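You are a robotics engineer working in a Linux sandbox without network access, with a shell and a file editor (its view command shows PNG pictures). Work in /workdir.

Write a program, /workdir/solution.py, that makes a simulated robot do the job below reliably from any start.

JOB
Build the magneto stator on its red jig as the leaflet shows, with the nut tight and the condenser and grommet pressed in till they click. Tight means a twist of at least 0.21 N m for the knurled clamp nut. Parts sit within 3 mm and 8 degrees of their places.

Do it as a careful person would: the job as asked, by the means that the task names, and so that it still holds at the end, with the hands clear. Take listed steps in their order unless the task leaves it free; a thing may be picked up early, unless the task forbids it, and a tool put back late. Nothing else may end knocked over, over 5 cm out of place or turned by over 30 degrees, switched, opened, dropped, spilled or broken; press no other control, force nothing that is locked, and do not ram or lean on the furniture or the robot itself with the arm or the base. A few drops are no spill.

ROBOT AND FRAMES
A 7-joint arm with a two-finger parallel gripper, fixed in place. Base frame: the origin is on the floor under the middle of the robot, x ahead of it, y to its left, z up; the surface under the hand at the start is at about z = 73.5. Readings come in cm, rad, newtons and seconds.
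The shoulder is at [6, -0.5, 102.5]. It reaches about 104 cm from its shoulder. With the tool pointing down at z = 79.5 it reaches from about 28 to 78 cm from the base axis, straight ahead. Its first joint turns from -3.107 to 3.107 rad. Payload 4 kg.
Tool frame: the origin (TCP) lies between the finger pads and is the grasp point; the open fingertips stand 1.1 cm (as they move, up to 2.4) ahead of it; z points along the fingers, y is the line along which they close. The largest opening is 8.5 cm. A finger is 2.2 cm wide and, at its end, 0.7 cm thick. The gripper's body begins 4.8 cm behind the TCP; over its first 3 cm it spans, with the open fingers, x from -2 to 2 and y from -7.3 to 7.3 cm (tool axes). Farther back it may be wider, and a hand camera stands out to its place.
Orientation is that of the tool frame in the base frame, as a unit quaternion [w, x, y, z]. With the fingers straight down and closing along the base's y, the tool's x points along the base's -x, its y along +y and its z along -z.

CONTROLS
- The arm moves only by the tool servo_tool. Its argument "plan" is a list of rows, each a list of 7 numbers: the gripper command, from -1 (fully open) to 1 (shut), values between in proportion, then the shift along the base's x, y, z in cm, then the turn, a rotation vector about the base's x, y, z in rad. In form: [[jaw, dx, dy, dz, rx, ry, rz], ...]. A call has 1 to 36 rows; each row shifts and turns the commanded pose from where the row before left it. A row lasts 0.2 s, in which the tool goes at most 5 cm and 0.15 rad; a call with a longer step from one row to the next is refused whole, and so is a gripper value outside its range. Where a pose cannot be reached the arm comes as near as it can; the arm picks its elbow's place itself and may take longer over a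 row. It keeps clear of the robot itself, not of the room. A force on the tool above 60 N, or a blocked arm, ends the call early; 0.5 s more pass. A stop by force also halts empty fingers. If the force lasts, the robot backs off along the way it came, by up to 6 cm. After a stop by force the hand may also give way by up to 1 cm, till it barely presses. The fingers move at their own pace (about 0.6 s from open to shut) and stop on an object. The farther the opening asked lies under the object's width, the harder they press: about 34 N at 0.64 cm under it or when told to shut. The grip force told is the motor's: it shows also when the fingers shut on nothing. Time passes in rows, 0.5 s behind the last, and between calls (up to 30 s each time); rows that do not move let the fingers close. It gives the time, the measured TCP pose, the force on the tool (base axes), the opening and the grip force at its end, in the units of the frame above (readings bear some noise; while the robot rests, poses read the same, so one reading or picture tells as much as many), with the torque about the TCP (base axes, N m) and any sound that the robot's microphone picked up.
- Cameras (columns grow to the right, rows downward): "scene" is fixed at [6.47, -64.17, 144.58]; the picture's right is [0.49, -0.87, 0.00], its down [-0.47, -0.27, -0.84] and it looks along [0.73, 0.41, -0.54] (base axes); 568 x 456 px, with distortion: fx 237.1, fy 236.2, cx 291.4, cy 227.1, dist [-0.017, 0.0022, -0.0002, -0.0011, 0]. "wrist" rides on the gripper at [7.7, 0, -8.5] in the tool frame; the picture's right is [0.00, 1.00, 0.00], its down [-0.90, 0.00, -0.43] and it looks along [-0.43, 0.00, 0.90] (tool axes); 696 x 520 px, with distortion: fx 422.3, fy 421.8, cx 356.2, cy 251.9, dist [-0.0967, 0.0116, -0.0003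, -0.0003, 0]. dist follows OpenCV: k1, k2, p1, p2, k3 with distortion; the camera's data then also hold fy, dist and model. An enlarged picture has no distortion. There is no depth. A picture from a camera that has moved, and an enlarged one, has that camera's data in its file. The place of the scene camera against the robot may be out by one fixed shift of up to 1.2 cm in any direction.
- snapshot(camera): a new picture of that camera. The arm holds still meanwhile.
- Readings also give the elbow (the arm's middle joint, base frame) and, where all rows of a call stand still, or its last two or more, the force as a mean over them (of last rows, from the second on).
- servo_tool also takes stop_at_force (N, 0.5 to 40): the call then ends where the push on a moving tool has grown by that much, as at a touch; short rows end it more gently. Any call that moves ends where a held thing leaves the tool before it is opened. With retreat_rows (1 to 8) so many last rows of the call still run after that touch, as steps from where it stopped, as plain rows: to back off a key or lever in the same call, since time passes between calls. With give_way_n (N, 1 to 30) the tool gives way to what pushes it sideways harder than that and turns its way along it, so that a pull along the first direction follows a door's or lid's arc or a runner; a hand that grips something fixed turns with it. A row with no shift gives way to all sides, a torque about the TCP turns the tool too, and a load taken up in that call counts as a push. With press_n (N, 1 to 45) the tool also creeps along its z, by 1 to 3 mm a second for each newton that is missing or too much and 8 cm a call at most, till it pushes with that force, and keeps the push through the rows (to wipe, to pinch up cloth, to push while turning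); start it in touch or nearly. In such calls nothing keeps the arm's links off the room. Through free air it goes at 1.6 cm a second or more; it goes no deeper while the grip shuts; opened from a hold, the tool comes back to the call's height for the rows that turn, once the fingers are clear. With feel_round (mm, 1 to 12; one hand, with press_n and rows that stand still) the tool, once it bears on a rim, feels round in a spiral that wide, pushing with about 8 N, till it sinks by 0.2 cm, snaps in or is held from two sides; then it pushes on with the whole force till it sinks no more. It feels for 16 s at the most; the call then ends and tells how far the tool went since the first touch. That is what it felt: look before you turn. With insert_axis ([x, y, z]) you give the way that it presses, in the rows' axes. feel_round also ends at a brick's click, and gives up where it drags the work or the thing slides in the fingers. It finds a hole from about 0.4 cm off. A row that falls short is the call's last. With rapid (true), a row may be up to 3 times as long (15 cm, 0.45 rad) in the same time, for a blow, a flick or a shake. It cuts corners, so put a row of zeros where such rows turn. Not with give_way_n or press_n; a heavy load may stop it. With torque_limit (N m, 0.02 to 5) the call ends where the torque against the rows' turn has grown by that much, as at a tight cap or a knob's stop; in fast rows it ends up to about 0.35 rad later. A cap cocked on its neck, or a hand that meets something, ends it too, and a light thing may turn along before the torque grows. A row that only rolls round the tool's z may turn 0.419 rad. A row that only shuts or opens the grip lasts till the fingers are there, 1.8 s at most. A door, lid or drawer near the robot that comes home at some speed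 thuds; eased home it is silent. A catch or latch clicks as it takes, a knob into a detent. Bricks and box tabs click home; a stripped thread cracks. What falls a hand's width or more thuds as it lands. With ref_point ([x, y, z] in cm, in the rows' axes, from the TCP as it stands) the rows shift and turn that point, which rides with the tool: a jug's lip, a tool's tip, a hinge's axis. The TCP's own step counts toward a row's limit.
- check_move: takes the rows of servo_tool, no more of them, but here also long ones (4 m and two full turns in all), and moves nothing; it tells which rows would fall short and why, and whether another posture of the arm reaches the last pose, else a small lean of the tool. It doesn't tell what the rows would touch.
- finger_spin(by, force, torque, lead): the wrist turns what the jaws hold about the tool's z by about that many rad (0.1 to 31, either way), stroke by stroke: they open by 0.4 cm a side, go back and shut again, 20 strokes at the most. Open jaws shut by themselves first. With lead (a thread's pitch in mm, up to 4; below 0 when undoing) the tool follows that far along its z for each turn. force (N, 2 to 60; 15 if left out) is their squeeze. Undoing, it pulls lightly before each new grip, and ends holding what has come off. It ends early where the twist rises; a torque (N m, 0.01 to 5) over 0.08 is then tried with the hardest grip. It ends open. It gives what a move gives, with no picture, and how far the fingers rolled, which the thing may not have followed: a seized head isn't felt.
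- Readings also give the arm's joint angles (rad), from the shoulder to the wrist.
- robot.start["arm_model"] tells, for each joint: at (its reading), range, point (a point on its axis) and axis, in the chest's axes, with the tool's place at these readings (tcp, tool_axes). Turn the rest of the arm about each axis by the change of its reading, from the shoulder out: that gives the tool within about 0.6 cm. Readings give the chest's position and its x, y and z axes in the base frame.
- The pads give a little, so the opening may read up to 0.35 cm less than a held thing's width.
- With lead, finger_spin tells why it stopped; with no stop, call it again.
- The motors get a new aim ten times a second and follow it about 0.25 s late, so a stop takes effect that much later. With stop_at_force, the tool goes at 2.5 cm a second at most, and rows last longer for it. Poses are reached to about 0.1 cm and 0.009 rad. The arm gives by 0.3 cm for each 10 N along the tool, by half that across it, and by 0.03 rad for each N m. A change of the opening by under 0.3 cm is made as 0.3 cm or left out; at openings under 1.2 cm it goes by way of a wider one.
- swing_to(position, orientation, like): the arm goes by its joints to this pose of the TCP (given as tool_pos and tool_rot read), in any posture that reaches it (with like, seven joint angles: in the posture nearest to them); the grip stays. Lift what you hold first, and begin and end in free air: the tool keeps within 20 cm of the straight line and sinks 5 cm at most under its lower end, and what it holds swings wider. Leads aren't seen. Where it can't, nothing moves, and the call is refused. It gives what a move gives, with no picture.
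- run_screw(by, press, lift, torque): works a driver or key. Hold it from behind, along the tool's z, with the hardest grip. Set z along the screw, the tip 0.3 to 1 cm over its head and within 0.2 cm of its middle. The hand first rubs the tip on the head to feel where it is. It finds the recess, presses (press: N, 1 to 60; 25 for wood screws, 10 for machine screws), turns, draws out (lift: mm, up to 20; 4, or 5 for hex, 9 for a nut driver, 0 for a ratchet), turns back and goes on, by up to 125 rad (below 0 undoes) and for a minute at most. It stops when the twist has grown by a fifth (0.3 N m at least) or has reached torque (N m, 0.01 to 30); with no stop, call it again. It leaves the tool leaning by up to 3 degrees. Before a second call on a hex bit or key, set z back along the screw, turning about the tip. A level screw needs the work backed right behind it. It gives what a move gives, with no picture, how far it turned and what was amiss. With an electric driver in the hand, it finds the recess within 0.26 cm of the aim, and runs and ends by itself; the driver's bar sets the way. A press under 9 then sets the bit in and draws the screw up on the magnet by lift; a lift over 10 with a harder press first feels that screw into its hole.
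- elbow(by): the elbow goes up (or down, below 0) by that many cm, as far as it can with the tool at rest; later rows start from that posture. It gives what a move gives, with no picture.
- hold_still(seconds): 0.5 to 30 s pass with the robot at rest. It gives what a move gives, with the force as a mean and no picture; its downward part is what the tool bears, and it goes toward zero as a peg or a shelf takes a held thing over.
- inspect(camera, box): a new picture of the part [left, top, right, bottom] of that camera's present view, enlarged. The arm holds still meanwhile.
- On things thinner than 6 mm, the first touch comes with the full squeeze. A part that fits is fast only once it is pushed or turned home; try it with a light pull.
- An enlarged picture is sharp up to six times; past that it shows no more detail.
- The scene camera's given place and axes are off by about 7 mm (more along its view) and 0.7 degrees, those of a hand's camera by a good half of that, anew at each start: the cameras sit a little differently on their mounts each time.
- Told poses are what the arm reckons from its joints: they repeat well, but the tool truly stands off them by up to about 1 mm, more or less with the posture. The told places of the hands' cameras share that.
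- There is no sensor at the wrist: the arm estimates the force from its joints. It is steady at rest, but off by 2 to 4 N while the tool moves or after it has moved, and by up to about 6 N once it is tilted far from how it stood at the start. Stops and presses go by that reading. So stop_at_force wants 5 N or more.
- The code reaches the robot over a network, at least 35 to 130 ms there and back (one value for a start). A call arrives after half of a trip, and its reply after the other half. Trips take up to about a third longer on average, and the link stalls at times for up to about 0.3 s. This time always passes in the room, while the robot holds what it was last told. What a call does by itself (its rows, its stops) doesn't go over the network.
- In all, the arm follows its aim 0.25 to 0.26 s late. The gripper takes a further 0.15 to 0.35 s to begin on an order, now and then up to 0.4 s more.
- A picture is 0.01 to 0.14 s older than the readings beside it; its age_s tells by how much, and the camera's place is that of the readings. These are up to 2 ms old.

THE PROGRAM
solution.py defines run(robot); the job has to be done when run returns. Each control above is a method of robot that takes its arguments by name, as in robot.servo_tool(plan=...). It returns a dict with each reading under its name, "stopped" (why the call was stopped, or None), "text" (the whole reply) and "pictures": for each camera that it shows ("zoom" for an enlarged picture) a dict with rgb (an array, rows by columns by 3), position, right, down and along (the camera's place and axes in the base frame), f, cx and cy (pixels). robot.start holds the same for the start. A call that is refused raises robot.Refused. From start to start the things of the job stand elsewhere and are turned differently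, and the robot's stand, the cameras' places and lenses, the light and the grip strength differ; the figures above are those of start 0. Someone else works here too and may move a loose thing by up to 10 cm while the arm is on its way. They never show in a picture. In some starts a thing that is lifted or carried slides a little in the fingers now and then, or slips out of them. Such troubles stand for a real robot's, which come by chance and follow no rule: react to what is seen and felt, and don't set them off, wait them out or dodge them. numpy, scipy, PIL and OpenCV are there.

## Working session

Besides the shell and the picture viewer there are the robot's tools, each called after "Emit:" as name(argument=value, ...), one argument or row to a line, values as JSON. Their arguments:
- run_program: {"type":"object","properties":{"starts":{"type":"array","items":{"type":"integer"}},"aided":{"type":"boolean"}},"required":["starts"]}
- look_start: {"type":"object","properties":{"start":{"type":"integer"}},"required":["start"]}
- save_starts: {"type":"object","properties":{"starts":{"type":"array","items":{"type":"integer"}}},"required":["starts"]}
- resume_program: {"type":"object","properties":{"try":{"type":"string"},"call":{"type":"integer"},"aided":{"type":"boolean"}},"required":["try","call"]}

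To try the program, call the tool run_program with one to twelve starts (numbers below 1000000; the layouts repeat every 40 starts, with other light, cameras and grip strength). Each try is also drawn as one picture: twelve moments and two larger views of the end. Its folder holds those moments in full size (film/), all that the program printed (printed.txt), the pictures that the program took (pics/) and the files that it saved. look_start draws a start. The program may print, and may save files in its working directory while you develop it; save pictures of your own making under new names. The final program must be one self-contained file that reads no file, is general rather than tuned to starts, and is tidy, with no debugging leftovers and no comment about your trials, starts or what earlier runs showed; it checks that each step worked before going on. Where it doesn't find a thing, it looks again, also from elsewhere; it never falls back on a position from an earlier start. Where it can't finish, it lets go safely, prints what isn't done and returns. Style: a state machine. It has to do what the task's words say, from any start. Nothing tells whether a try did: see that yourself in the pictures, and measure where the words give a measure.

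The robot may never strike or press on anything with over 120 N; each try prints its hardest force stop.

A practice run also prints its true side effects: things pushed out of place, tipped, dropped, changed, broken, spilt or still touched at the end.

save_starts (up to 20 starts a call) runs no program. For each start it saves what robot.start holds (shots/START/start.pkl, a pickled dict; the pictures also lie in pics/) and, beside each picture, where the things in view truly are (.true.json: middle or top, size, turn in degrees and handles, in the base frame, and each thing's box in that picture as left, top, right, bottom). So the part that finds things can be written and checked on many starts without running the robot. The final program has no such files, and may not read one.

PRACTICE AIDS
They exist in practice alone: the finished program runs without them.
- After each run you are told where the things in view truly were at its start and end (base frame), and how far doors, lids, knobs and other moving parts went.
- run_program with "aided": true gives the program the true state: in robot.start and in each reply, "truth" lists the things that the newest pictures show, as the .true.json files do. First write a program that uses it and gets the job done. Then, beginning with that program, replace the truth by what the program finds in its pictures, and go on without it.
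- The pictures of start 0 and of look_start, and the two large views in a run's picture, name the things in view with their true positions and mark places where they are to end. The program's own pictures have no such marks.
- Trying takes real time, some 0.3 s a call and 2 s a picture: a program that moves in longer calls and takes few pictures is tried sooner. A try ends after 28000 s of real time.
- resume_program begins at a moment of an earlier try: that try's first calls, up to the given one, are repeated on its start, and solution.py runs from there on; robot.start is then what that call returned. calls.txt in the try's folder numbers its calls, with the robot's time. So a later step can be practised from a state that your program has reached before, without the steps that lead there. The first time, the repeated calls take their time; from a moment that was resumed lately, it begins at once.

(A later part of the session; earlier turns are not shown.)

```bash
cd /workdir && ls && wc -l src/* && cat src/00_head.py src/10_geo.py src/20_things.py
```

```text
c1.pkl
c1.py
c2.py
c3.py
c4.py
c5.py
c6.py
c7.py
dev.py
flt.py
fm.py
lg.sh
m1.pkl
m1.py
m2.py
m3.py
m4.py
m5.py
m6.py
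m7.py
m8.py
mk.sh
mont.py
o1.txt
o2.txt
p1.py
p1.txt
p2.txt
pics
probes
prog.py
runs
scene0.pkl
scene1.pkl
scene10.pkl
scene11.pkl
scene12.pkl
scene13.pkl
scene2.pkl
scene3.pkl
scene4.pkl
scene5.pkl
scene6.pkl
scene7.pkl
scene8.pkl
scene9.pkl
shape.py
shots
solution.py
src
st.py
start0
t1.py
t2.py
tab.py
v
xlib.py
   10 src/00_head.py
  221 src/10_geo.py
  267 src/20_things.py
  128 src/30_arm.py
  256 src/40_see.py
  354 src/50_find.py
  195 src/60_plan.py
  378 src/70_job.py
 1809 total
import math
from collections import Counter
from functools import cached_property, lru_cache

import cv2
import numpy as np
from scipy.spatial.transform import Rotation

PI = np.pi
cv2.setNumThreads(1)
# ---------------------------------------------------------------- frames (4 x 4, cm and rad)

EX, EY, EZ = np.eye(3)


def frame(pos=(0, 0, 0), turn=(0, 0, 0)):
    T = np.eye(4)
    T[:3, :3] = cv2.Rodrigues(np.array(turn, float))[0]
    T[:3, 3] = pos
    return T


def shift(x=0.0, y=0.0, z=0.0):
    return frame((x, y, z))


def rot_x(a):
    return frame(turn=(a, 0, 0))


def rot_y(a):
    return frame(turn=(0, a, 0))


def rot_z(a):
    return frame(turn=(0, 0, a))


def inv(T):
    return np.linalg.inv(T)


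def apply(T, pts):
    return np.asarray(pts, float) @ T[:3, :3].T + T[:3, 3]


def turn_of(T):
    return Rotation.from_matrix(T[:3, :3]).as_rotvec()


def moved(T, by):
    return frame(by) @ T


def turned(T, turn, about=None):
    """T turned by a rotation vector in outer axes, about a point (its origin if left out)."""
    about = T[:3, 3] if about is None else np.asarray(about)
    return frame(about, turn) @ frame(-about) @ T


def norm(v):
    return np.linalg.norm(v, axis=-1)


def unit(v):
    return v / np.maximum(norm(v), 1e-12)[..., None]


def cross(a, b):
    return np.array([a[1] * b[2] - a[2] * b[1], a[2] * b[0] - a[0] * b[2], a[0] * b[1] - a[1] * b[0]])


def wrap(a):
    return (a + PI) % (2 * PI) - PI


def turn_between(a, b):
    """The shortest rotation vector that takes direction a to direction b."""
    axis = np.cross(a, b)
    if norm(axis) < 1e-9:
        axis = np.cross(a, EX if abs(a[0]) < 0.9 else EY)
    return unit(axis) * np.arctan2(norm(np.cross(a, b)), np.dot(a, b))


def gap(A, B):
    """Distance and angle between two frames."""
    return norm(A[:3, 3] - B[:3, 3]), norm(turn_of(inv(A) @ B))


# ---------------------------------------------------------------- solid models

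def circle(r, n=None):
    """An outline: the directions of its sides' normals and their distances from the middle."""
    n = n or (64 if r > 3 else 32 if r > 0.5 else 20)
    return np.arange(n) * 2 * PI / n, np.full(n, r * (1 - (PI / n) ** 2 / 6))


def hexagon(flats):
    return (np.arange(6) + 0.5) * PI / 3, np.full(6, flats / 2)


def rect(a, b, r=0.0):
    ang = np.arange(20 if r else 4) * 2 * PI / (20 if r else 4)
    return ang, np.abs(np.cos(ang)) * (a / 2 - r) + np.abs(np.sin(ang)) * (b / 2 - r) + r


class Loft:
    """A convex solid: an outline swept along z through rings (z, inset), less convex holes."""

    def __init__(self, stuff, outline, rings, at=None, holes=(), edged=True):
        self.stuff, self.holes, self.edged = stuff, holes, edged
        at = np.eye(4) if at is None else at
        rings = np.array([r if isinstance(r, tuple) else (r, 0.0) for r in rings], float)
        ang, dist = outline
        side = np.c_[np.cos(ang), np.sin(ang)]
        pairs = np.stack([np.roll(side, 1, 0), side], 1)
        verts = []
        for z, inset in rings:
            xy = np.linalg.solve(pairs, (np.c_[np.roll(dist, 1), dist] - inset)[..., None])[..., 0]
            verts.append(np.c_[xy, np.full(len(xy), z)])
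        bands = [unit(np.c_[side * dz, np.full(len(side), di)]) for dz, di in np.diff(rings, axis=0)]
        self.verts = apply(at, np.array(verts))
        self.bands = np.array(bands) @ at[:3, :3].T
        self.axis = at[:3, 2]
        self.normals = np.vstack([*self.bands, -self.axis, self.axis])
        corners = self.verts.reshape(-1, 3)
        self.offsets = (corners @ self.normals.T).max(0)
        self.middle = (corners.min(0) + corners.max(0)) / 2
        self.radius = norm(corners - self.middle).max()

    def edges(self):
        """Rows of both ends of each edge and the normals of the two faces that meet there."""
        cap = np.tile(self.axis, (self.verts.shape[1], 1))
        faces = [-cap, *self.bands, cap]
        rows = [np.hstack([v, np.roll(v, -1, 0), faces[k], faces[k + 1]])
                for k, v in enumerate(self.verts)]
        rows += [np.hstack([self.verts[k], self.verts[k + 1], np.roll(b, 1, 0), b])
                 for k, b in enumerate(self.bands)]
        return np.vstack(rows)

    def span(self, eye, rays, grow=0.0):
        """Where each ray from the eye enters and leaves the convex hull."""
        speed = rays @ self.normals.T
        speed[np.abs(speed) < 1e-9] = 1e-9
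        t = (self.offsets + grow - self.normals @ eye) / speed
        return np.where(speed < 0, t, -1e9).max(1), np.where(speed > 0, t, 1e9).min(1)

    def hit(self, eye, rays, shrink=0.0):
        """How far along each unit ray the solid is met (inf: it is missed)."""
        out = np.full(len(rays), np.inf)
        to = self.middle - eye
        near = np.flatnonzero(to @ to - (rays @ to) ** 2 < self.radius ** 2)
        if len(near):
            first, last = self.span(eye, rays[near], -shrink)
            for hole in self.holes:
                begin, end = hole.span(eye, rays[near], shrink + 1e-4)
                first = np.where((begin <= first) & (first < end), end, first)
            out[near] = np.where((first < last) & (first > 0), first, np.inf)
        return out

    def distance(self, pts):
        """A lower bound of each point's distance from the convex hull, below 0 inside it."""
        return (pts @ self.normals.T - self.offsets).max(-1)


class Model:
    """A rigid thing made of lofts, with points sampled along its edges."""

    def __init__(self, lofts, pitch=0.1, marks=()):
        self.lofts = lofts
        self.corners = np.vstack([s.verts.reshape(-1, 3) for s in lofts])
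        self.middle = (self.corners.min(0) + self.corners.max(0)) / 2
        self.radius = norm(self.corners - self.middle).max()
        rows = [s.edges() for s in lofts if s.edged]
        rows += [h.edges() for s in lofts for h in s.holes if h.edged]
        for outline, at in marks:
            flat = Loft(None, outline, [-1, 0], at).edges()
            rows.append(flat[len(outline[0]):2 * len(outline[0])])
        a, b, left, right = np.split(np.vstack(rows), 4, axis=1)
        count = np.ceil(norm(b - a) / pitch - 0.013).astype(int)
        k = np.repeat(np.arange(len(a)), count)
        part = (np.concatenate([np.arange(n) for n in count]) + 0.5) / count[k]
        self.pts = a[k] + (b - a)[k] * part[:, None]
        self.along = unit(b - a)[k]
        self.length = norm(b - a)[k] / count[k]
        self.left, self.right = left[k], right[k]
        self.sharp = (self.left * self.right).sum(1) < np.cos(np.radians(28))

    def cast(self, eye, rays, shrink=0.0):
        """Depth of each ray's first hit, and the number of the loft that it meets."""
        depth = np.array([s.hit(eye, rays, shrink) for s in self.lofts])
        return depth.min(0), depth.argmin(0)

    @cached_property
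    def skin(self):
        """Evenly spread surface points: places, normals, areas and the numbers of their lofts."""
        rng, hits = np.random.default_rng(0), []
        for way in unit(rng.standard_normal((60, 3))):
            spots = np.cross(way, rng.standard_normal((250, 3)))
            spots = unit(spots) * np.sqrt(rng.random((250, 1))) * self.radius
            eye = self.middle + way * 200
            rays = unit(self.middle + spots - eye)
            depth, loft = self.cast(eye, rays)
            met = np.isfinite(depth)
            hits.append(np.c_[eye + rays[met] * depth[met, None], loft[met]])
        hits, rows = np.vstack(hits), []
        for k, loft in enumerate(self.lofts):
            pts = hits[hits[:, 3] == k, :3]
            pts = pts[loft.distance(pts) > -0.01]
            away, owner, chosen = np.full(len(pts), np.inf), np.zeros(len(pts), int), []
            for n in range(min(len(pts), 6 + 150 * len(pts) // len(hits))):
                chosen.append(pts[away.argmax()])
                new = norm(pts - chosen[-1])
                owner[new < away], away = n, np.minimum(away, new)
            for point, count in zip(chosen, np.bincount(owner) * max(1, 0.03 * len(hits) / (len(pts) + 1))):
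                normal = loft.normals[(loft.normals @ point - loft.offsets).argmax()]
                rows.append([*point, *normal, count * 4 * PI * self.radius ** 2 / (60 * 250), k])
        rows = np.array(rows, np.float32)
        return rows[:, :3], rows[:, 3:6], rows[:, 6], rows[:, 7].astype(int)

    def hides(self, eye, pts, margin=0.0):
        """Which points lie behind this thing, as seen from the eye."""
        to = pts - eye
        return self.cast(eye, unit(to), 0.004 - margin)[0] < norm(to) - 0.02

    def seen_edges(self, eye):
        """Numbers of the edge points that show: creases and the silhouette."""
        to = eye - self.pts
        rim = ((to * self.left).sum(1) > 0) != ((to * self.right).sum(1) > 0)
        idx = np.flatnonzero(self.sharp | rim)
        return idx[~self.hides(eye, self.pts[idx])]


# ---------------------------------------------------------------- the things of the job (cm)

def disc(stuff, r, rings, at=None, holes=(), edged=True):
    return Loft(stuff, circle(r), rings, at, holes, edged)


def box(stuff, a, b, rings, at=None, r=0.0, holes=(), edged=True):
    return Loft(stuff, rect(a, b, r), rings, at, holes, edged)


def hex_hole(top, edged=True):
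    return Loft(None, hexagon(1.85), [0, top], edged=edged)


# The jig's frame: on the post's axis, on top of the grey disc, with the white triangle at -x.
TABLE_TOP = 73.5
BOARD_Z, TABLE_Z, STUD_TOP = -3.0, -4.0, 5.2
TRIANGLE = shift(-4.62, 0, -1.2)
GROMMET_SEAT, CONDENSER_SEAT = shift(-3.0, 5.196), shift(3.0, -5.196)
POLES = [rot_z(PI / 6 + k * PI / 3) for k in range(6)]
ALONG_X = rot_y(PI / 2)

JIG = Model([box('red', 11.2, 11.2, [BOARD_Z, -1.2], r=1.2),
             disc('iron', 3.6, [-1.2, 0]),
             Loft('steel', hexagon(1.8), [0, 2.45, (3.18, 0.44)]),
             disc('steel', 0.4, [3.18, 5.0, (STUD_TOP, 0.09)]),
             disc('brass', 0.245, [0, 0.4, (0.58, 0.08)], shift(-2.8))], 0.15,
            marks=[((np.radians([0, 120, 240]), np.full(3, 0.43)), TRIANGLE)])


BOARD = Model([box('board', 27, 64, [TABLE_Z, BOARD_Z], shift(2))], 0.5)
FIXTURES = Model([box('beech', 2.2, 20.2, [BOARD_Z, -1.5], shift(5, -20)),
                  box('beech', 2.2, 2.2, [BOARD_Z, -2.15], shift(11.5, -28.5)),
                  box('beech', 2.0, 2.0, [BOARD_Z, -2.2], shift(-6.5, 27.5))], 0.5)

# Room that the test rig, its leads and the rag take up beside the board.
CLUTTER = Model([box(None, 30, 22, [TABLE_Z, -2.8], shift(22.5, -49.2)),
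                 box(None, 28, 20, [TABLE_Z, 3], shift(22.5, -50.5)),
                 box(None, 12, 21, [TABLE_Z, 22], shift(32, -49.5)),
                 box(None, 24, 18, [TABLE_Z, -2], shift(-4, -51)),
                 box(None, 28, 21, [TABLE_Z, 8], shift(1, 48.5))], 30)
RACK_HOLES = [(5, -11 - 3.6 * k, -2.6) for k in range(6)]

# The leaflet's frame: on the table, in the middle of its lower edge; it leans back along x.
LEAFLET = Model([box('paper', 0.02, 42, [0, 30], shift(z=0.33) @ rot_y(0.52))], 0.4)
LEAFLET_STAND = Model([box('paper', 20, 42.4, [-0.2, 30.2], shift(-0.15, 0, 0.33) @ rot_y(0.52) @ shift(10))], 9)


def plate_model():
    pins = [shift(-6.1, 0.13 + y) for y in (-0.6, 0.6)] + [shift(6.1, y) for y in (-0.9, 0.9)]
    holes = [hex_hole(0.3, False), disc(None, 0.37, [0, 0.3], shift(-2.8)),
             disc(None, 0.53, [0, 0.3], GROMMET_SEAT, edged=False)]
    return Model([disc('alu', 7.2, [0, 0.3], holes=holes),
                  disc('alu', 1.8, [0.3, 1.2], holes=[hex_hole(1.2)]),
                  disc('alu', 0.83, [0.3, 0.6], GROMMET_SEAT, [disc(None, 0.53, [0, 0.6], GROMMET_SEAT)]),
                  disc('alu', 1.0, [0.3, 0.9], CONDENSER_SEAT, [disc(None, 0.83, [0.3, 0.9], CONDENSER_SEAT)]),
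                  *[disc('steel', 0.2, [0.3, 1.05, (1.2, 0.07)], at) for at in pins],
                  disc('blue', 0.5, [0.3, 0.305], shift(0, 6.4)),
                  disc('green', 0.5, [0.3, 0.305], shift(0, -6.4))], 0.15)


def core_model():
    poles = [box('iron', 1.0, 1.39, [2.65, 5.23, (5.5, 0.13)], at @ shift(z=0.5) @ ALONG_X,
                 holes=[disc(None, 0.222, [0, 1], at @ shift(4.9))]) for at in POLES]
    return Model([Loft('iron', hexagon(5.3), [0, 1], holes=[hex_hole(1, False)]),
                  disc('iron', 1.6, [1, 2], holes=[hex_hole(2)]), *poles], 0.12)


def coil_model(wire):
    bore, tunnel = (box(None, 1.07, 1.48, [-0.75, 0.75], ALONG_X, edged=e) for e in (True, False))
    return Model([box('black', 2.2, 2.8, [-0.75, -0.67], ALONG_X, 0.35, [bore]),
                  box('black', 2.2, 2.8, [0.67, 0.75], ALONG_X, 0.35, [tunnel]),
                  box(wire, 2.0, 2.6, [-0.67, 0.67], ALONG_X, 0.5, [tunnel], edged=False)])


def block_model(stuff, length, height, r, pitch, top):
    holes = [disc(None, 0.233, [0, height], shift(0, y)) for y in (-pitch, pitch)]
    return Model([box(stuff, 1.29, length, [0, height], r=r, holes=holes), top], 0.07)


def pinch(z, width, a, b, turn=np.eye(4)):
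    """Two faces to hold: a tool frame between them, their distance and their half sizes in it."""
    return shift(z=z) @ turn @ rot_y(PI), width, a, b


class Kind:
    """A kind of part; its z axis points up when it is built in.

    rests: (the part's axis that points down, quarter turns from upright) for each way it can lie;
    same: turns about its middle that leave it the same, besides any about z for a round part;
    body: the number of the loft that the fingers hold.
    """

    def __init__(self, name, model, pinches, rests, same=(), is_round=False, body=0):
        self.name, self.model, self.pinches, self.is_round = name, model, pinches, is_round
        self.same = [turned(np.eye(4), turn, model.middle) for turn in [(0, 0, 0), *same]]
        self.rests, self.body = rests, model.lofts[body]
        self.is_wide = model.radius > 4

    def rest_near(self, down):
        """The way of lying that is nearest to having this axis down: its axis and quarter turns."""
        spin = rot_z(np.arctan2(down[1], down[0]) * self.is_round)
        ways = [((spin @ same)[:3, :3] @ axis, flips) for axis, flips in self.rests for same in self.same]
        return max(ways, key=lambda way: way[0] @ down)


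UPRIGHT, ON_SIDE, ON_END, INVERTED = (-EZ, 0), (EX, 1), (EY, 1), (EZ, 2)
HALF_TURNS = PI * np.eye(3)
ACROSS_X, ACROSS_Z = rot_z(PI / 2), rot_x(PI / 2)

PLATE = Kind('back plate', plate_model(), [pinch(0.75, 3.6, 0, 0.45)], [UPRIGHT], body=1)
CORE = Kind('core', core_model(), [pinch(1.5, 3.2, 0, 0.5)], [UPRIGHT],
            [k * PI / 3 * EZ for k in range(1, 6)], body=1)
WASHER = Kind('washer', Model([disc('steel', 1.39, [0, 0.4], holes=[disc(None, 0.48, [0, 0.4])])]),
              [pinch(0.2, 2.78, 0, 0.2)], [UPRIGHT], HALF_TURNS[:1], True)
NUT = Kind('nut', Model([disc('brass', 1.48, [0, 1.4], holes=[disc(None, 0.42, [0, 1.4])])]),
           [pinch(0.7, 2.96, 0, 0.7)], [UPRIGHT, ON_SIDE], HALF_TURNS[:1], True)
BLUE_COIL, GREEN_COIL, COPPER_COIL = COILS = [
    Kind(wire + ' coil', coil_model(wire),
         [pinch(0, 2.8, 0.72, 0.75), pinch(0, 1.5, 1.2, 1.0, ACROSS_X), pinch(0, 2.2, 0.72, 1.05, ACROSS_Z)],
         [UPRIGHT, ON_SIDE, ON_END], HALF_TURNS, body=2) for wire in ('blue', 'green', 'copper')]
PEG = Kind('peg', Model([disc('white', 0.2, [(0, 0.04), 0.1, 1.25]),
                         disc('white', 0.6, [1.25, 2.08, (2.2, 0.07)])], 0.07),
           [pinch(1.7, 1.2, 0, 0.43)], [UPRIGHT, ON_SIDE, INVERTED], is_round=True, body=1)
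TERMINAL = Kind('terminal block',
                block_model('yellow', 2.39, 1.3, 0.2, 0.6, box('brass', 0.8, 0.1, [1.3, 1.9])),
                [pinch(0.65, 1.29, 1.0, 0.62, ACROSS_X), pinch(0.65, 2.39, 0.45, 0.62)],
                [UPRIGHT, ON_SIDE, ON_END], HALF_TURNS[2:])
PICKUP = Kind('pickup', block_model('black', 2.79, 1.4, 0.3, 0.9, disc('steel', 0.3, [1.4, 1.48])),
              [pinch(0.7, 1.29, 1.1, 0.67, ACROSS_X), pinch(0.7, 2.79, 0.35, 0.67)],
              [UPRIGHT, ON_SIDE, ON_END, INVERTED], HALF_TURNS[2:])
GROMMET = Kind('grommet', Model([disc('black', 0.5, [(0, 0.1), 0.18, 0.63]),
                                 disc('black', 0.85, [(0.63, 0.09), 0.75, 1.45, (1.55, 0.09)])], 0.07),
               [pinch(1.1, 1.7, 0, 0.35)], [UPRIGHT, ON_SIDE, INVERTED], is_round=True, body=1)
CONDENSER = Kind('condenser', Model([disc('steel', 0.8, [(0, 0.12), 0.1, 2.48, (2.58, 0.12)]),
                                     disc('red', 0.65, [2.58, 2.63]),
                                     disc('brass', 0.15, [2.63, 3.0])], 0.08),
                 [pinch(1.7, 1.6, 0, 0.75)], [UPRIGHT, ON_SIDE], is_round=True)
KINDS = [PLATE, CORE, WASHER, NUT, *COILS, PEG, TERMINAL, PICKUP, GROMMET, CONDENSER]


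class Part:
    def __init__(self, kind, pose):
        self.kind, self.pose = kind, pose

    @property
    def middle(self):
        return apply(self.pose, self.kind.model.middle)

    @property
    def solid(self):
        return self.kind.model, self.pose

    def takes_in(self, point):
        point = apply(inv(self.pose), point)
        return min(loft.distance(point) for loft in self.kind.model.lofts) < 0.3

    def like(self, pose):
        """Of the poses in which the part looks as it does now, the one nearest to the given one."""
        options = [self.pose @ same for same in self.kind.same]
        if self.kind.is_round:
            spins = [(inv(T) @ pose)[:2, :2] for T in options]
            options = [T @ rot_z(np.arctan2(s[1, 0] - s[0, 1], s[0, 0] + s[1, 1]))
                       for T, s in zip(options, spins)]
        return min(options, key=lambda T: gap(T, pose)[1])

    def miss(self, pose):
        """How far the part's middle and its axes are from that pose."""
        return norm(self.middle - apply(pose, self.kind.model.middle)), gap(self.like(pose), pose)[1]


class Seat(Part):
    """A part's place on its carrier.

    The part goes in along way (in its own axes) and is engaged for the last run of it. It is let
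    go with spare left to go, where the fingers have no room for the rest.
    """

    def __init__(self, kind, carrier, at, run, spare=0.0, way=-EZ):
        self.kind, self.carrier, self.at, self.filled = kind, carrier, at, False
        self.run, self.spare, self.own_way = run, spare, way

    @property
    def pose(self):
        return self.carrier.pose @ self.at

    @pose.setter
    def pose(self, pose):
        self.at = inv(self.carrier.pose) @ pose

    @property
    def way(self):
        return self.pose[:3, :3] @ self.own_way

    def short(self, part):
        """How far the part still has to go in."""
        return (self.middle - part.middle) @ self.way


def leaflet_steps(jig):
    """The seats in the order in which the leaflet fills them."""
    plate, core = Seat(PLATE, jig, shift(), STUD_TOP), Seat(CORE, jig, shift(z=1.2), STUD_TOP - 1.2)
    coils = zip([BLUE_COIL, GREEN_COIL] + 4 * [COPPER_COIL], [POLES[k] for k in (1, 4, 0, 2, 3, 5)])
    return [plate, core, Seat(WASHER, core, shift(z=2.0), 2.0, 0.2), Seat(NUT, core, shift(z=2.4), 1.6),
            *[Seat(kind, core, pole @ shift(3.4, 0, 0.5), 2.85, 1.3, -EX) for kind, pole in coils],
            *[Seat(PEG, core, pole @ shift(4.9, 0, -0.25), 1.25) for pole in POLES],
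            Seat(TERMINAL, plate, shift(-6.1, 0.13, 0.3), 0.9),
            Seat(PICKUP, plate, shift(6.1, 0, 0.3), 0.9),
            Seat(GROMMET, plate, GROMMET_SEAT @ shift(z=-0.03), 0.63),
            Seat(CONDENSER, plate, CONDENSER_SEAT @ shift(z=0.3), 0.6)]


# ---------------------------------------------------------------- the hand, in the tool's frame

OPEN = 8.5
CAMERA = frame((7.69, 0, -8.48), (0, -0.4448, 0)) @ rot_z(PI / 2)


def tip(width):
    """How far the fingertips stand ahead of the TCP at this opening."""
    return np.sqrt(5.715 ** 2 - (width / 2 - 0.5) ** 2) - 3.2


def finger_frames(width):
    """For each finger: the middle of its tip's inner edge, with y pointing outward."""
    return [rot_z(a) @ shift(0, width / 2, tip(width)) for a in (0, PI)]


def finger_model():
    ang = np.r_[np.arange(9) * PI / 8, 1.5 * PI]
    outline = ang, np.r_[np.abs(np.cos(ang[:9])) * 0.68 - np.sin(ang[:9]) * 0.4 + 0.4, 3.74]
    across = rot_x(PI / 2)
    return Model([Loft('black', outline, [-0.155, 0], across),
                  Loft('pad', outline, [-0.667, -0.155], across),
                  box('black', 1.3, 0.72, [-5, -1.1, (-0.6, 0.1)], shift(0, 1.02), edged=False),
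                  box('black', 3.9, 2.9, [-9, -3.9], shift(0, 1.6), edged=False)], 0.08)


FINGER = finger_model()


def shell(xs, ys, zs, pitch):
    """Points on the faces of a box."""
    axes = [np.linspace(a, b, int(np.ceil((b - a) / pitch)) + 1) for a, b in (xs, ys, zs)]
    pts = np.stack(np.meshgrid(*axes), -1).reshape(-1, 3)
    return pts[((pts == pts.min(0)) | (pts == pts.max(0))).any(1)]


HAND_BODY = np.vstack([shell((-2, 2), (-7.2, 7.2), (-8.5, -4.8), 1.4),
                       shell((-5.5, 3.9), (-2, 2), (-10.5, -6.5), 1.4),
                       shell((6.6, 9.6), (-1.4, 1.4), (-11, -8.1), 1.4),
                       shell((3.5, 9.6), (-3, 3), (-14, -11), 1.5),
                       *[np.c_[r * np.cos(np.arange(16) * PI / 8), r * np.sin(np.arange(16) * PI / 8), [z] * 16]
                         for r, z in [(3.9, -8), (3.9, -10), *[(4.8, z) for z in range(-12, -38, -3)]]]])


@lru_cache(maxsize=64)
def finger_points(width, play):
    """Points on the room that the fingers take up from this opening to one wider by play a side."""
    back = [(x, np.interp(z, (0.5, 1.1, 4.9), (1.15, 1.4, 3.15)) + play, -z)
            for x in (-0.7, -0.35, 0, 0.35, 0.7) for z in np.arange(0.5, 5, 0.3)]
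    pts = np.vstack([shell((-1.1, 1.1), (0.05, 0.72 + play), (-1.6, 0), 0.45),
                     shell((-1.1, 1.1), (0.05, 0.72 + play), (-3.8, -2.1), 0.75), back,
                     shell((-1.95, 1.95), (0.2, 3 + play), (-5, -3.9), 1.1)])
    return np.vstack([apply(at, pts) for at in finger_frames(width)])
```

```bash
cd /workdir && cat src/30_arm.py src/40_see.py
```

```text
# ---------------------------------------------------------------- the arm

DOWN = rot_y(PI)
UPPER_ARM, FOREARM, HAND_LENGTH = 42.08, 31.43, 30.95


def upright(pos, yaw, lean=(0, 0, 0)):
    """A tool pose with the fingers down, turned by yaw and then leaned by a rotation vector."""
    return frame(pos, lean) @ rot_z(yaw) @ DOWN


def yaw_and_lean(T):
    lean = turn_between(-EZ, T[:3, 2])
    flat = turned(T, -lean)
    return np.arctan2(-flat[1, 0], -flat[0, 0]), lean


def tilt_of(T):
    return np.arccos(np.clip(-T[2, 2], -1, 1))


class Arm:
    """Moves the tool from where it is measured to be, and keeps the newest readings."""

    def __init__(self, robot):
        self.robot, self.asked = robot, OPEN
        joints = np.array(robot.start['arm_model']['point']) + robot.start['chest position']
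        self.shoulder = np.r_[joints[0, :2], joints[1, 2]]
        self.read(robot.start)

    def read(self, reply):
        w, x, y, z = reply['tool_rot']
        self.pose = frame(reply['tool_pos'], Rotation.from_quat([x, y, z, w]).as_rotvec())
        self.width = float(reply['grip_width'])
        self.force = np.array(reply['contact_force'], float)
        self.joints = np.array(reply['joint angles'], float)
        self.roll = self.joints[6] + PI + wrap(self.posture(self.pose)[3] - self.joints[6] - PI)
        self.stopped, self.text = reply['stopped'], reply['text']
        return not self.stopped

    def call(self, control, **arguments):
        return self.read(getattr(self.robot, control)(**arguments))

    def posture(self, T):
        """With the elbow up: the wrist's distance, its bend, its twist and its roll (0 to 2 pi)."""
        x, z = T[:3, 0], T[:3, 2]
        to = T[:3, 3] - HAND_LENGTH * z - self.shoulder
        far = math.hypot(*to)
        along = to / far
        side = np.array([-to[1], to[0], 0]) / math.hypot(*to[:2])
        foot = (UPPER_ARM ** 2 - FOREARM ** 2 + far ** 2) / (2 * far)
        fore = (far - foot) * along - math.sqrt(max(UPPER_ARM ** 2 - foot ** 2, 0)) * cross(along, side)
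        hinge = cross(fore, z)
        size = math.hypot(*hinge) + 1e-9
        return (far, math.atan2(size, fore @ z), math.acos(side @ hinge / size),
                math.atan2(-x @ hinge, x @ cross(hinge, z)) % (2 * PI))

    def reaches(self, T):
        far, bend, twist, _ = self.posture(T)
        return 26 < far < 71.7 and 0.1 + 0.25 * twist < bend < 1.95 and twist < 1.8

    def passes(self, T):
        far, bend, twist, _ = self.posture(T)
        return 25 < far < 72.7 and 0.05 + 0.15 * twist < bend < 2.0 and twist < 1.9

    def awkward(self, T):
        """Grows as the pose nears the end of the last joint's range, or a stretched arm or wrist."""
        far, bend, _, roll = self.posture(T)
        return 5 * max(abs(roll - PI) - 2.8, 0) + 0.3 * max(far - 68, 0) + 5 * max(0.6 - bend, 0)

    def roll_to(self, goal, roll):
        """The roll with which to arrive at the goal from this roll, and the effort of it."""
        end = self.posture(goal)[3]
        return min(((abs(e - roll) + 12 * max(abs(e - PI) - 2.95, 0), e)
                    for e in (end - 2 * PI, end, end + 2 * PI)))[::-1]

    def effort(self, goal):
        return self.roll_to(goal, self.roll)[1]

    def between(self, start, roll, goal):
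        """The straight way to the goal that the last joint can follow, and the angle turned on it."""
        (yaw0, lean0), (yaw1, lean1) = yaw_and_lean(start), yaw_and_lean(goal)
        a, b = start[:3, 3], goal[:3, 3]
        bearings = [np.arctan2(*(p - self.shoulder)[1::-1]) for p in (a, b)]
        swing = self.roll_to(goal, roll)[0] - roll + bearings[1] - bearings[0]
        swing += wrap(yaw1 - yaw0 - swing)
        return (lambda s: upright(a + (b - a) * s, yaw0 + swing * s, lean0 + (lean1 - lean0) * s),
                np.hypot(swing, 1.2 * norm(lean1 - lean0)))

    def path(self, goals, state=None, step=4.6):
        """Poses, a row apart, that lead through the goals."""
        (pose, roll), poses = state or (self.pose, self.roll), []
        for goal in goals:
            way, angle = self.between(pose, roll, goal)
            rows = max(gap(pose, goal)[0] / step, angle / 0.13)
            speeds = np.r_[0.5, np.ones(int(np.ceil(rows)) - 1), 0.5] if rows > 0.5 else np.ones(1)
            poses += [way(s) for s in np.cumsum(speeds) / speeds.sum()]
            pose, roll = goal, self.roll_to(goal, roll)[0]
        return poses

    def follow(self, poses, **options):
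        """Runs through the poses; False if the move was stopped."""
        jaw = float(np.clip(1 - 2 * self.asked / OPEN, -1, 1))
        rows = [[jaw, *map(float, b[:3, 3] - a[:3, 3]), *map(float, turn_of(b @ inv(a)))]
                for a, b in zip([self.pose, *poses], poses)]
        return all(self.call('servo_tool', plan=rows[k:k + 36], **options)
                   for k in range(0, len(rows), 36))

    def move(self, *goals, step=4.6, **options):
        return self.follow(self.path(goals, step=step), **options)

    def settle(self, goal, within=0.03, tries=3):
        """Corrects what is left of a move, as far as the joints' friction allows."""
        for _ in range(tries):
            off, askew = gap(self.pose, goal)
            if (off < within and askew < 0.01) or not self.move(goal):
                break

    def creep(self, goal, force=6, step=0.12):
        """Moves slowly; returns whether something was met on the way."""
        return not self.move(goal, step=step, stop_at_force=force)

    def grip(self, width):
        """Opens or shuts the fingers to that width; 0 squeezes."""
        self.asked = width
        self.follow([self.pose])


# ---------------------------------------------------------------- pictures and edge fitting

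def camera_pose(picture):
    axes = np.array([picture['right'], picture['down'], picture['along']], float).T
    return frame(picture['position'], Rotation.from_matrix(axes).as_rotvec())


def sample(image, uv):
    """The image's values at pixel places of shape (rows, columns, 2)."""
    uv = uv.astype(np.float32)
    return cv2.remap(image, uv[..., 0], uv[..., 1], cv2.INTER_LINEAR, borderMode=cv2.BORDER_REPLICATE)


class View:
    """A picture without distortion, with the camera's pose and the hand's as it was taken."""

    def __init__(self, picture, pose, tool=None, width=OPEN):
        self.rgb, self.f = picture['rgb'], picture['f']
        self.centre = np.array([picture['cx'], picture['cy']])
        self.size = np.array(self.rgb.shape[1::-1])
        self.pose, self.tool, self.width = pose, tool, width

    @cached_property
    def smooth(self):
        return cv2.GaussianBlur(self.rgb.astype(np.float32), (0, 0), 1.0)

    @property
    def eye(self):
        return self.pose[:3, 3]

    def fingers(self):
        return [(FINGER, self.tool @ at) for at in finger_frames(self.width)]

    def pixels(self, pts):
        q = apply(inv(self.pose), pts)
        return q[..., :2] / np.maximum(q[..., 2:], 0.1) * self.f + self.centre

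    def rays(self, uv):
        flat = (np.asarray(uv, float) - self.centre) / self.f
        return unit(np.concatenate([flat, np.ones_like(flat[..., :1])], -1)) @ self.pose[:3, :3].T

    def ground(self, uv, z):
        """Where the rays through these pixels meet the level z."""
        rays = self.rays(uv)
        return self.eye + rays * (z - self.eye[2]) / np.minimum(rays[..., 2:], -1e-3)

    def inside(self, uv, margin=3):
        return ((uv > margin) & (uv < self.size - 1 - margin)).all(-1)

    def scale(self, point):
        """Pixels for each cm at that point."""
        return self.f / max((point - self.eye) @ self.pose[:3, 2], 1.0)

    def clear(self, pts, others, margin=0.03):
        """Which points are in the picture and not behind one of the (model, pose) pairs."""
        free = self.inside(self.pixels(pts))
        for model, pose in others:
            back = inv(pose)
            free[free] = ~model.hides(apply(back, self.eye), apply(back, pts[free]), margin)
        return free


class Edges:
    """The picture's edges within reach (pixels) of a model's, sought along their normals."""

    def __init__(self, view, model, pose, reach, others):
        idx = model.seen_edges(apply(inv(pose), view.eye))
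        idx = idx[view.clear(apply(pose, model.pts[idx]), others)]
        self.idx, p = idx, model.pts[idx]
        A = inv(view.pose) @ pose
        q, run = apply(A, p), model.along[idx] @ A[:3, :3].T
        flat, zoom = q[:, :2] / q[:, 2:], view.f / q[:, 2:]
        tangent = (run[:, :2] - flat * run[:, 2:]) * zoom
        self.length = model.length[idx] * norm(tangent) / zoom[:, 0]
        self.weight = np.minimum(model.length[idx] * norm(tangent) / 8, 1)
        tangent = unit(tangent)
        normal = np.c_[-tangent[:, 1], tangent[:, 0]]
        pull = (np.c_[normal, -(normal * flat).sum(1)] * zoom) @ A[:3, :3]
        self.jacobian = np.c_[pull, np.cross(p, pull)]
        self.uv = flat * view.f + view.centre
        self.offset, self.strength = self.search(view.smooth, self.uv, normal, tangent, reach)

    @staticmethod
    def search(image, uv, normal, tangent, reach):
        """Places and strengths (0 to 1) of the steps in each profile."""
        if not len(uv):
            return np.zeros((0, 1)), np.zeros((0, 1))
        steps = np.arange(-int(reach) - 2, int(reach) + 3.0)
        line = uv[:, None] + normal[:, None] * steps[:, None]
        profile = sum(sample(image, line + tangent[:, None] * s) for s in (-1.5, 0, 1.5)) / 3
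        change = (profile[:, 2:] - profile[:, :-2]) / 2
        slope, contrast = norm(change), norm(change / (profile[:, 1:-1] + 20))[:, 1:-1]
        before, here, after = slope[:, :-2], slope[:, 1:-1], slope[:, 2:]
        bulge = np.maximum(2 * here - before - after, 1e-9)
        sharp = np.maximum(contrast - 0.015, 0) * ((here > before) & (here >= after))
        return steps[2:-2] + np.clip((after - before) / (2 * bulge), -0.5, 0.5), sharp / (sharp + 0.05)

    def match(self, step, spread):
        miss = self.offset - (self.jacobian @ step)[:, None]
        score = self.strength * np.exp(-0.5 * (miss / spread) ** 2)
        best = np.arange(len(score)), score.argmax(1)
        return self.offset[best], score[best]

    def votes(self, steps, spread):
        """How well the edges match after each of many steps."""
        some = slice(None, None, len(self.uv) // 200 + 1)
        count = self.strength.shape[1]
        near = np.exp(-0.5 * (np.subtract.outer(np.arange(count), np.arange(count)) / spread) ** 2)
        table = (self.strength[some, :, None] * near).astype(np.float32).max(1, initial=0)
        table = np.pad(table, ((0, 0), (1, 1))) * self.weight[some, None] * some.step
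        at = np.clip(self.jacobian[some] @ steps.T + count // 2 + 1.5, 0, count + 1).astype(int)
        return np.take_along_axis(table, at, 1).sum(0)

    def terms(self, step, spread):
        """Normal equations for the model's shift and turn, in its own axes."""
        offset, score = self.match(step, spread)
        weighted = self.jacobian.T * (self.weight * score / max(spread, 1) ** 2)
        return weighted @ self.jacobian, weighted @ offset


def stepped(pose, step):
    return pose @ frame(step[:3], step[3:])


def step_between(a, b):
    change = inv(a) @ b
    return np.r_[change[:3, 3], turn_of(change)]


def carried(T):
    """Maps a small shift and turn in T's outer axes to the same in its own axes."""
    back = inv(T)
    R = back[:3, :3]
    return np.block([[R, np.cross(back[:3, 3], R.T).T], [np.zeros((3, 3)), R]])


def trust(pose, about, shifts, turns):
    """How firmly a pose is held, given its spread along and round the axes of the frame about."""
    to = carried(inv(pose) @ about)
    spread = np.r_[np.broadcast_to(shifts, 3), np.broadcast_to(turns, 3)]
    return to.T @ np.diag(spread ** -2.0) @ to


def best_step(sights, held, home, wide):
    """The step that draws the edges onto the pictures', against the pull (held, home) of the guess.

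    A sight is (edges, reach in pixels, map from the step to its model's own step). A wide
    search first lets a cloud of trial steps close in on the best match.
    """
    step = np.zeros(len(held))
    if wide:
        rng, root = np.random.default_rng(0), np.linalg.cholesky(inv(held))
        best = step[None]
        for size, blur in ((1.0, 0.12), (0.4, 0.08), (0.15, 0.05), (0.06, 0.03)):
            steps = best[rng.integers(len(best), size=700)]
            steps = np.vstack([best, steps + size * rng.standard_normal(steps.shape) @ root.T])
            votes = sum(e.votes(steps @ chain.T, max(reach * blur, 1.2)) for e, reach, chain in sights)
            best = steps[np.argsort(-votes + 0.5 * ((steps @ held) * steps).sum(1))[:int(4 + 30 * size)]]
        step = best[0]
    for part in (0.08, 0.05) if wide else (0.5, 0.35, 0.25, 0.17):
        matrix, vector = held, home
        for edges, reach, chain in sights:
            a, b = edges.terms(chain @ step, max(reach * part, 1.2))
            matrix, vector = matrix + chain.T @ a @ chain, vector + chain.T @ b
        step = np.linalg.solve(matrix, vector)
    return step


class Fit:
    """A model's pose, drawn onto the edges in some views from a guess that is off by up to reach."""

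    def __init__(self, views, model, pose, reach, others=(), held=None):
        guess, middle = pose, pose @ frame(model.middle)
        held = trust(pose, middle, reach / 2, reach / 2 / model.radius) if held is None else held
        scales = [v.scale(middle[:3, 3]) for v in views]
        while True:
            pixels = reach * max(scales)
            sights = [(Edges(v, model, pose, max(reach * s, 3), [*v.fingers(), *others]),
                       max(reach * s, 3), np.eye(6)) for v, s in zip(views, scales)]
            wide = pixels > 8 and pose is guess
            step = best_step(sights, held, held @ step_between(pose, guess), wide)
            pose, reach = stepped(pose, step), reach / (4 if wide else 2.5)
            if pixels <= 4:
                break
        self.pose, self.edges = pose, [sight[0] for sight in sights]
        self.scores = [e.match(step, 1.5)[1] for e in self.edges]
        length, score = np.concatenate([e.length for e in self.edges]), np.concatenate(self.scores)
        self.seen = length.sum()
        self.support = (length * (score > 0.15)).sum() / max(self.seen, 1e-6)


class Eyes:
    """The hand's camera: takes enlarged pictures and knows where it truly sits on the hand."""

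    def __init__(self, arm):
        self.arm, self.lens = arm, arm.robot.start['pictures']['wrist']
        self.mount = CAMERA
        self.bias = camera_pose(self.lens)[:3, 3] - (arm.pose @ CAMERA)[:3, 3]

    def snap(self, point=None, radius=0.0):
        """A view that takes in the radius round the point, or all that the camera sees."""
        size = np.array(self.lens['rgb'].shape[1::-1], float)
        middle, half = size / 2, size / 2
        if point is not None:
            q = apply(inv(self.arm.pose @ self.mount), point)
            flat = q[:2] / q[2]
            middle = flat * (1 + self.lens['dist'][0] * (flat @ flat)) * self.lens['f']
            half = half * np.clip(radius / q[2] * self.lens['f'] / half[1], 1 / 6, 1)
            middle = np.clip(middle + (self.lens['cx'], self.lens['cy']), half, size - half)
        box = [int(round(v)) for v in (*(middle - half), *(middle + half))]
        picture = self.arm.robot.inspect(camera='wrist', box=box)['pictures']['zoom']
        tool = moved(camera_pose(picture), -self.bias) @ inv(CAMERA)
        return View(picture, tool @ self.mount, tool, self.arm.width)

    def viewpoint(self, point, yaw, distance, slant, side=0.0):
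        """The tool pose that sees the point from that distance, slant from above and off to one side."""
        eye = point + distance * apply(rot_z(yaw), unit(np.array([-np.sin(slant), side, np.cos(slant)])))
        tool = upright((0, 0, 0), yaw) @ rot_y(-max(slant - 0.55, 0))
        return moved(tool, eye - (tool @ self.mount)[:3, 3])

    def calibrate(self, views, finger_views, jig):
        """Finds the camera's mount from views of the jig and the fingers; returns the jig's pose."""
        held = np.diag(np.r_[[0.4] * 3, [0.008] * 3, [2] * 3, 0.002, 0.002, 0.2] ** -2.0)
        matrix, vector = held.copy(), np.zeros(12)
        for view in views:
            alone = Fit([view], JIG, jig, 1.5, held=trust(jig, jig, 0.6, (0.012, 0.012, 0.04)))
            chain = np.c_[-carried(inv(view.pose) @ jig), np.eye(6)]
            weighted = chain.T @ trust(jig, jig, 0.06, 0.005) * alone.support ** 4
            matrix, vector = matrix + weighted @ chain, vector + weighted @ step_between(jig, alone.pose)
        step = np.linalg.solve(matrix, vector)
        jig = self.remount(step, jig, views + finger_views)

        def sights(things, reach):
            return [(Edges(v, model, pose, max(reach * v.scale(pose[:3, 3]), 3), others),
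                     max(reach * v.scale(pose[:3, 3]), 3),
                     np.c_[-carried(inv(v.pose) @ pose), np.eye(6) * (model is JIG)])
                    for v, model, pose, others in things]

        fingers = [(v, *finger, ()) for v in finger_views for finger in v.fingers()]
        loose = matrix / 9
        jig = self.remount(best_step(sights(fingers, 0.45), loose, np.zeros(12), True), jig,
                           views + finger_views)
        for reach in (0.15, 0.08, 0.04, 0.03):
            home = held @ np.r_[step_between(self.mount, CAMERA), 0, 0, 0, -jig[2, 1], jig[2, 0], 0]
            both = sights([(v, JIG, jig, v.fingers()) for v in views], 2 * reach)
            both += sights(fingers, min(reach, 0.05))
            jig = self.remount(best_step(both, held, home, False), jig, views + finger_views)
        return jig

    def remount(self, step, jig, views):
        self.mount = stepped(self.mount, step[:6])
        for view in views:
            view.pose = view.tool @ self.mount
        return stepped(jig, step[6:])
```

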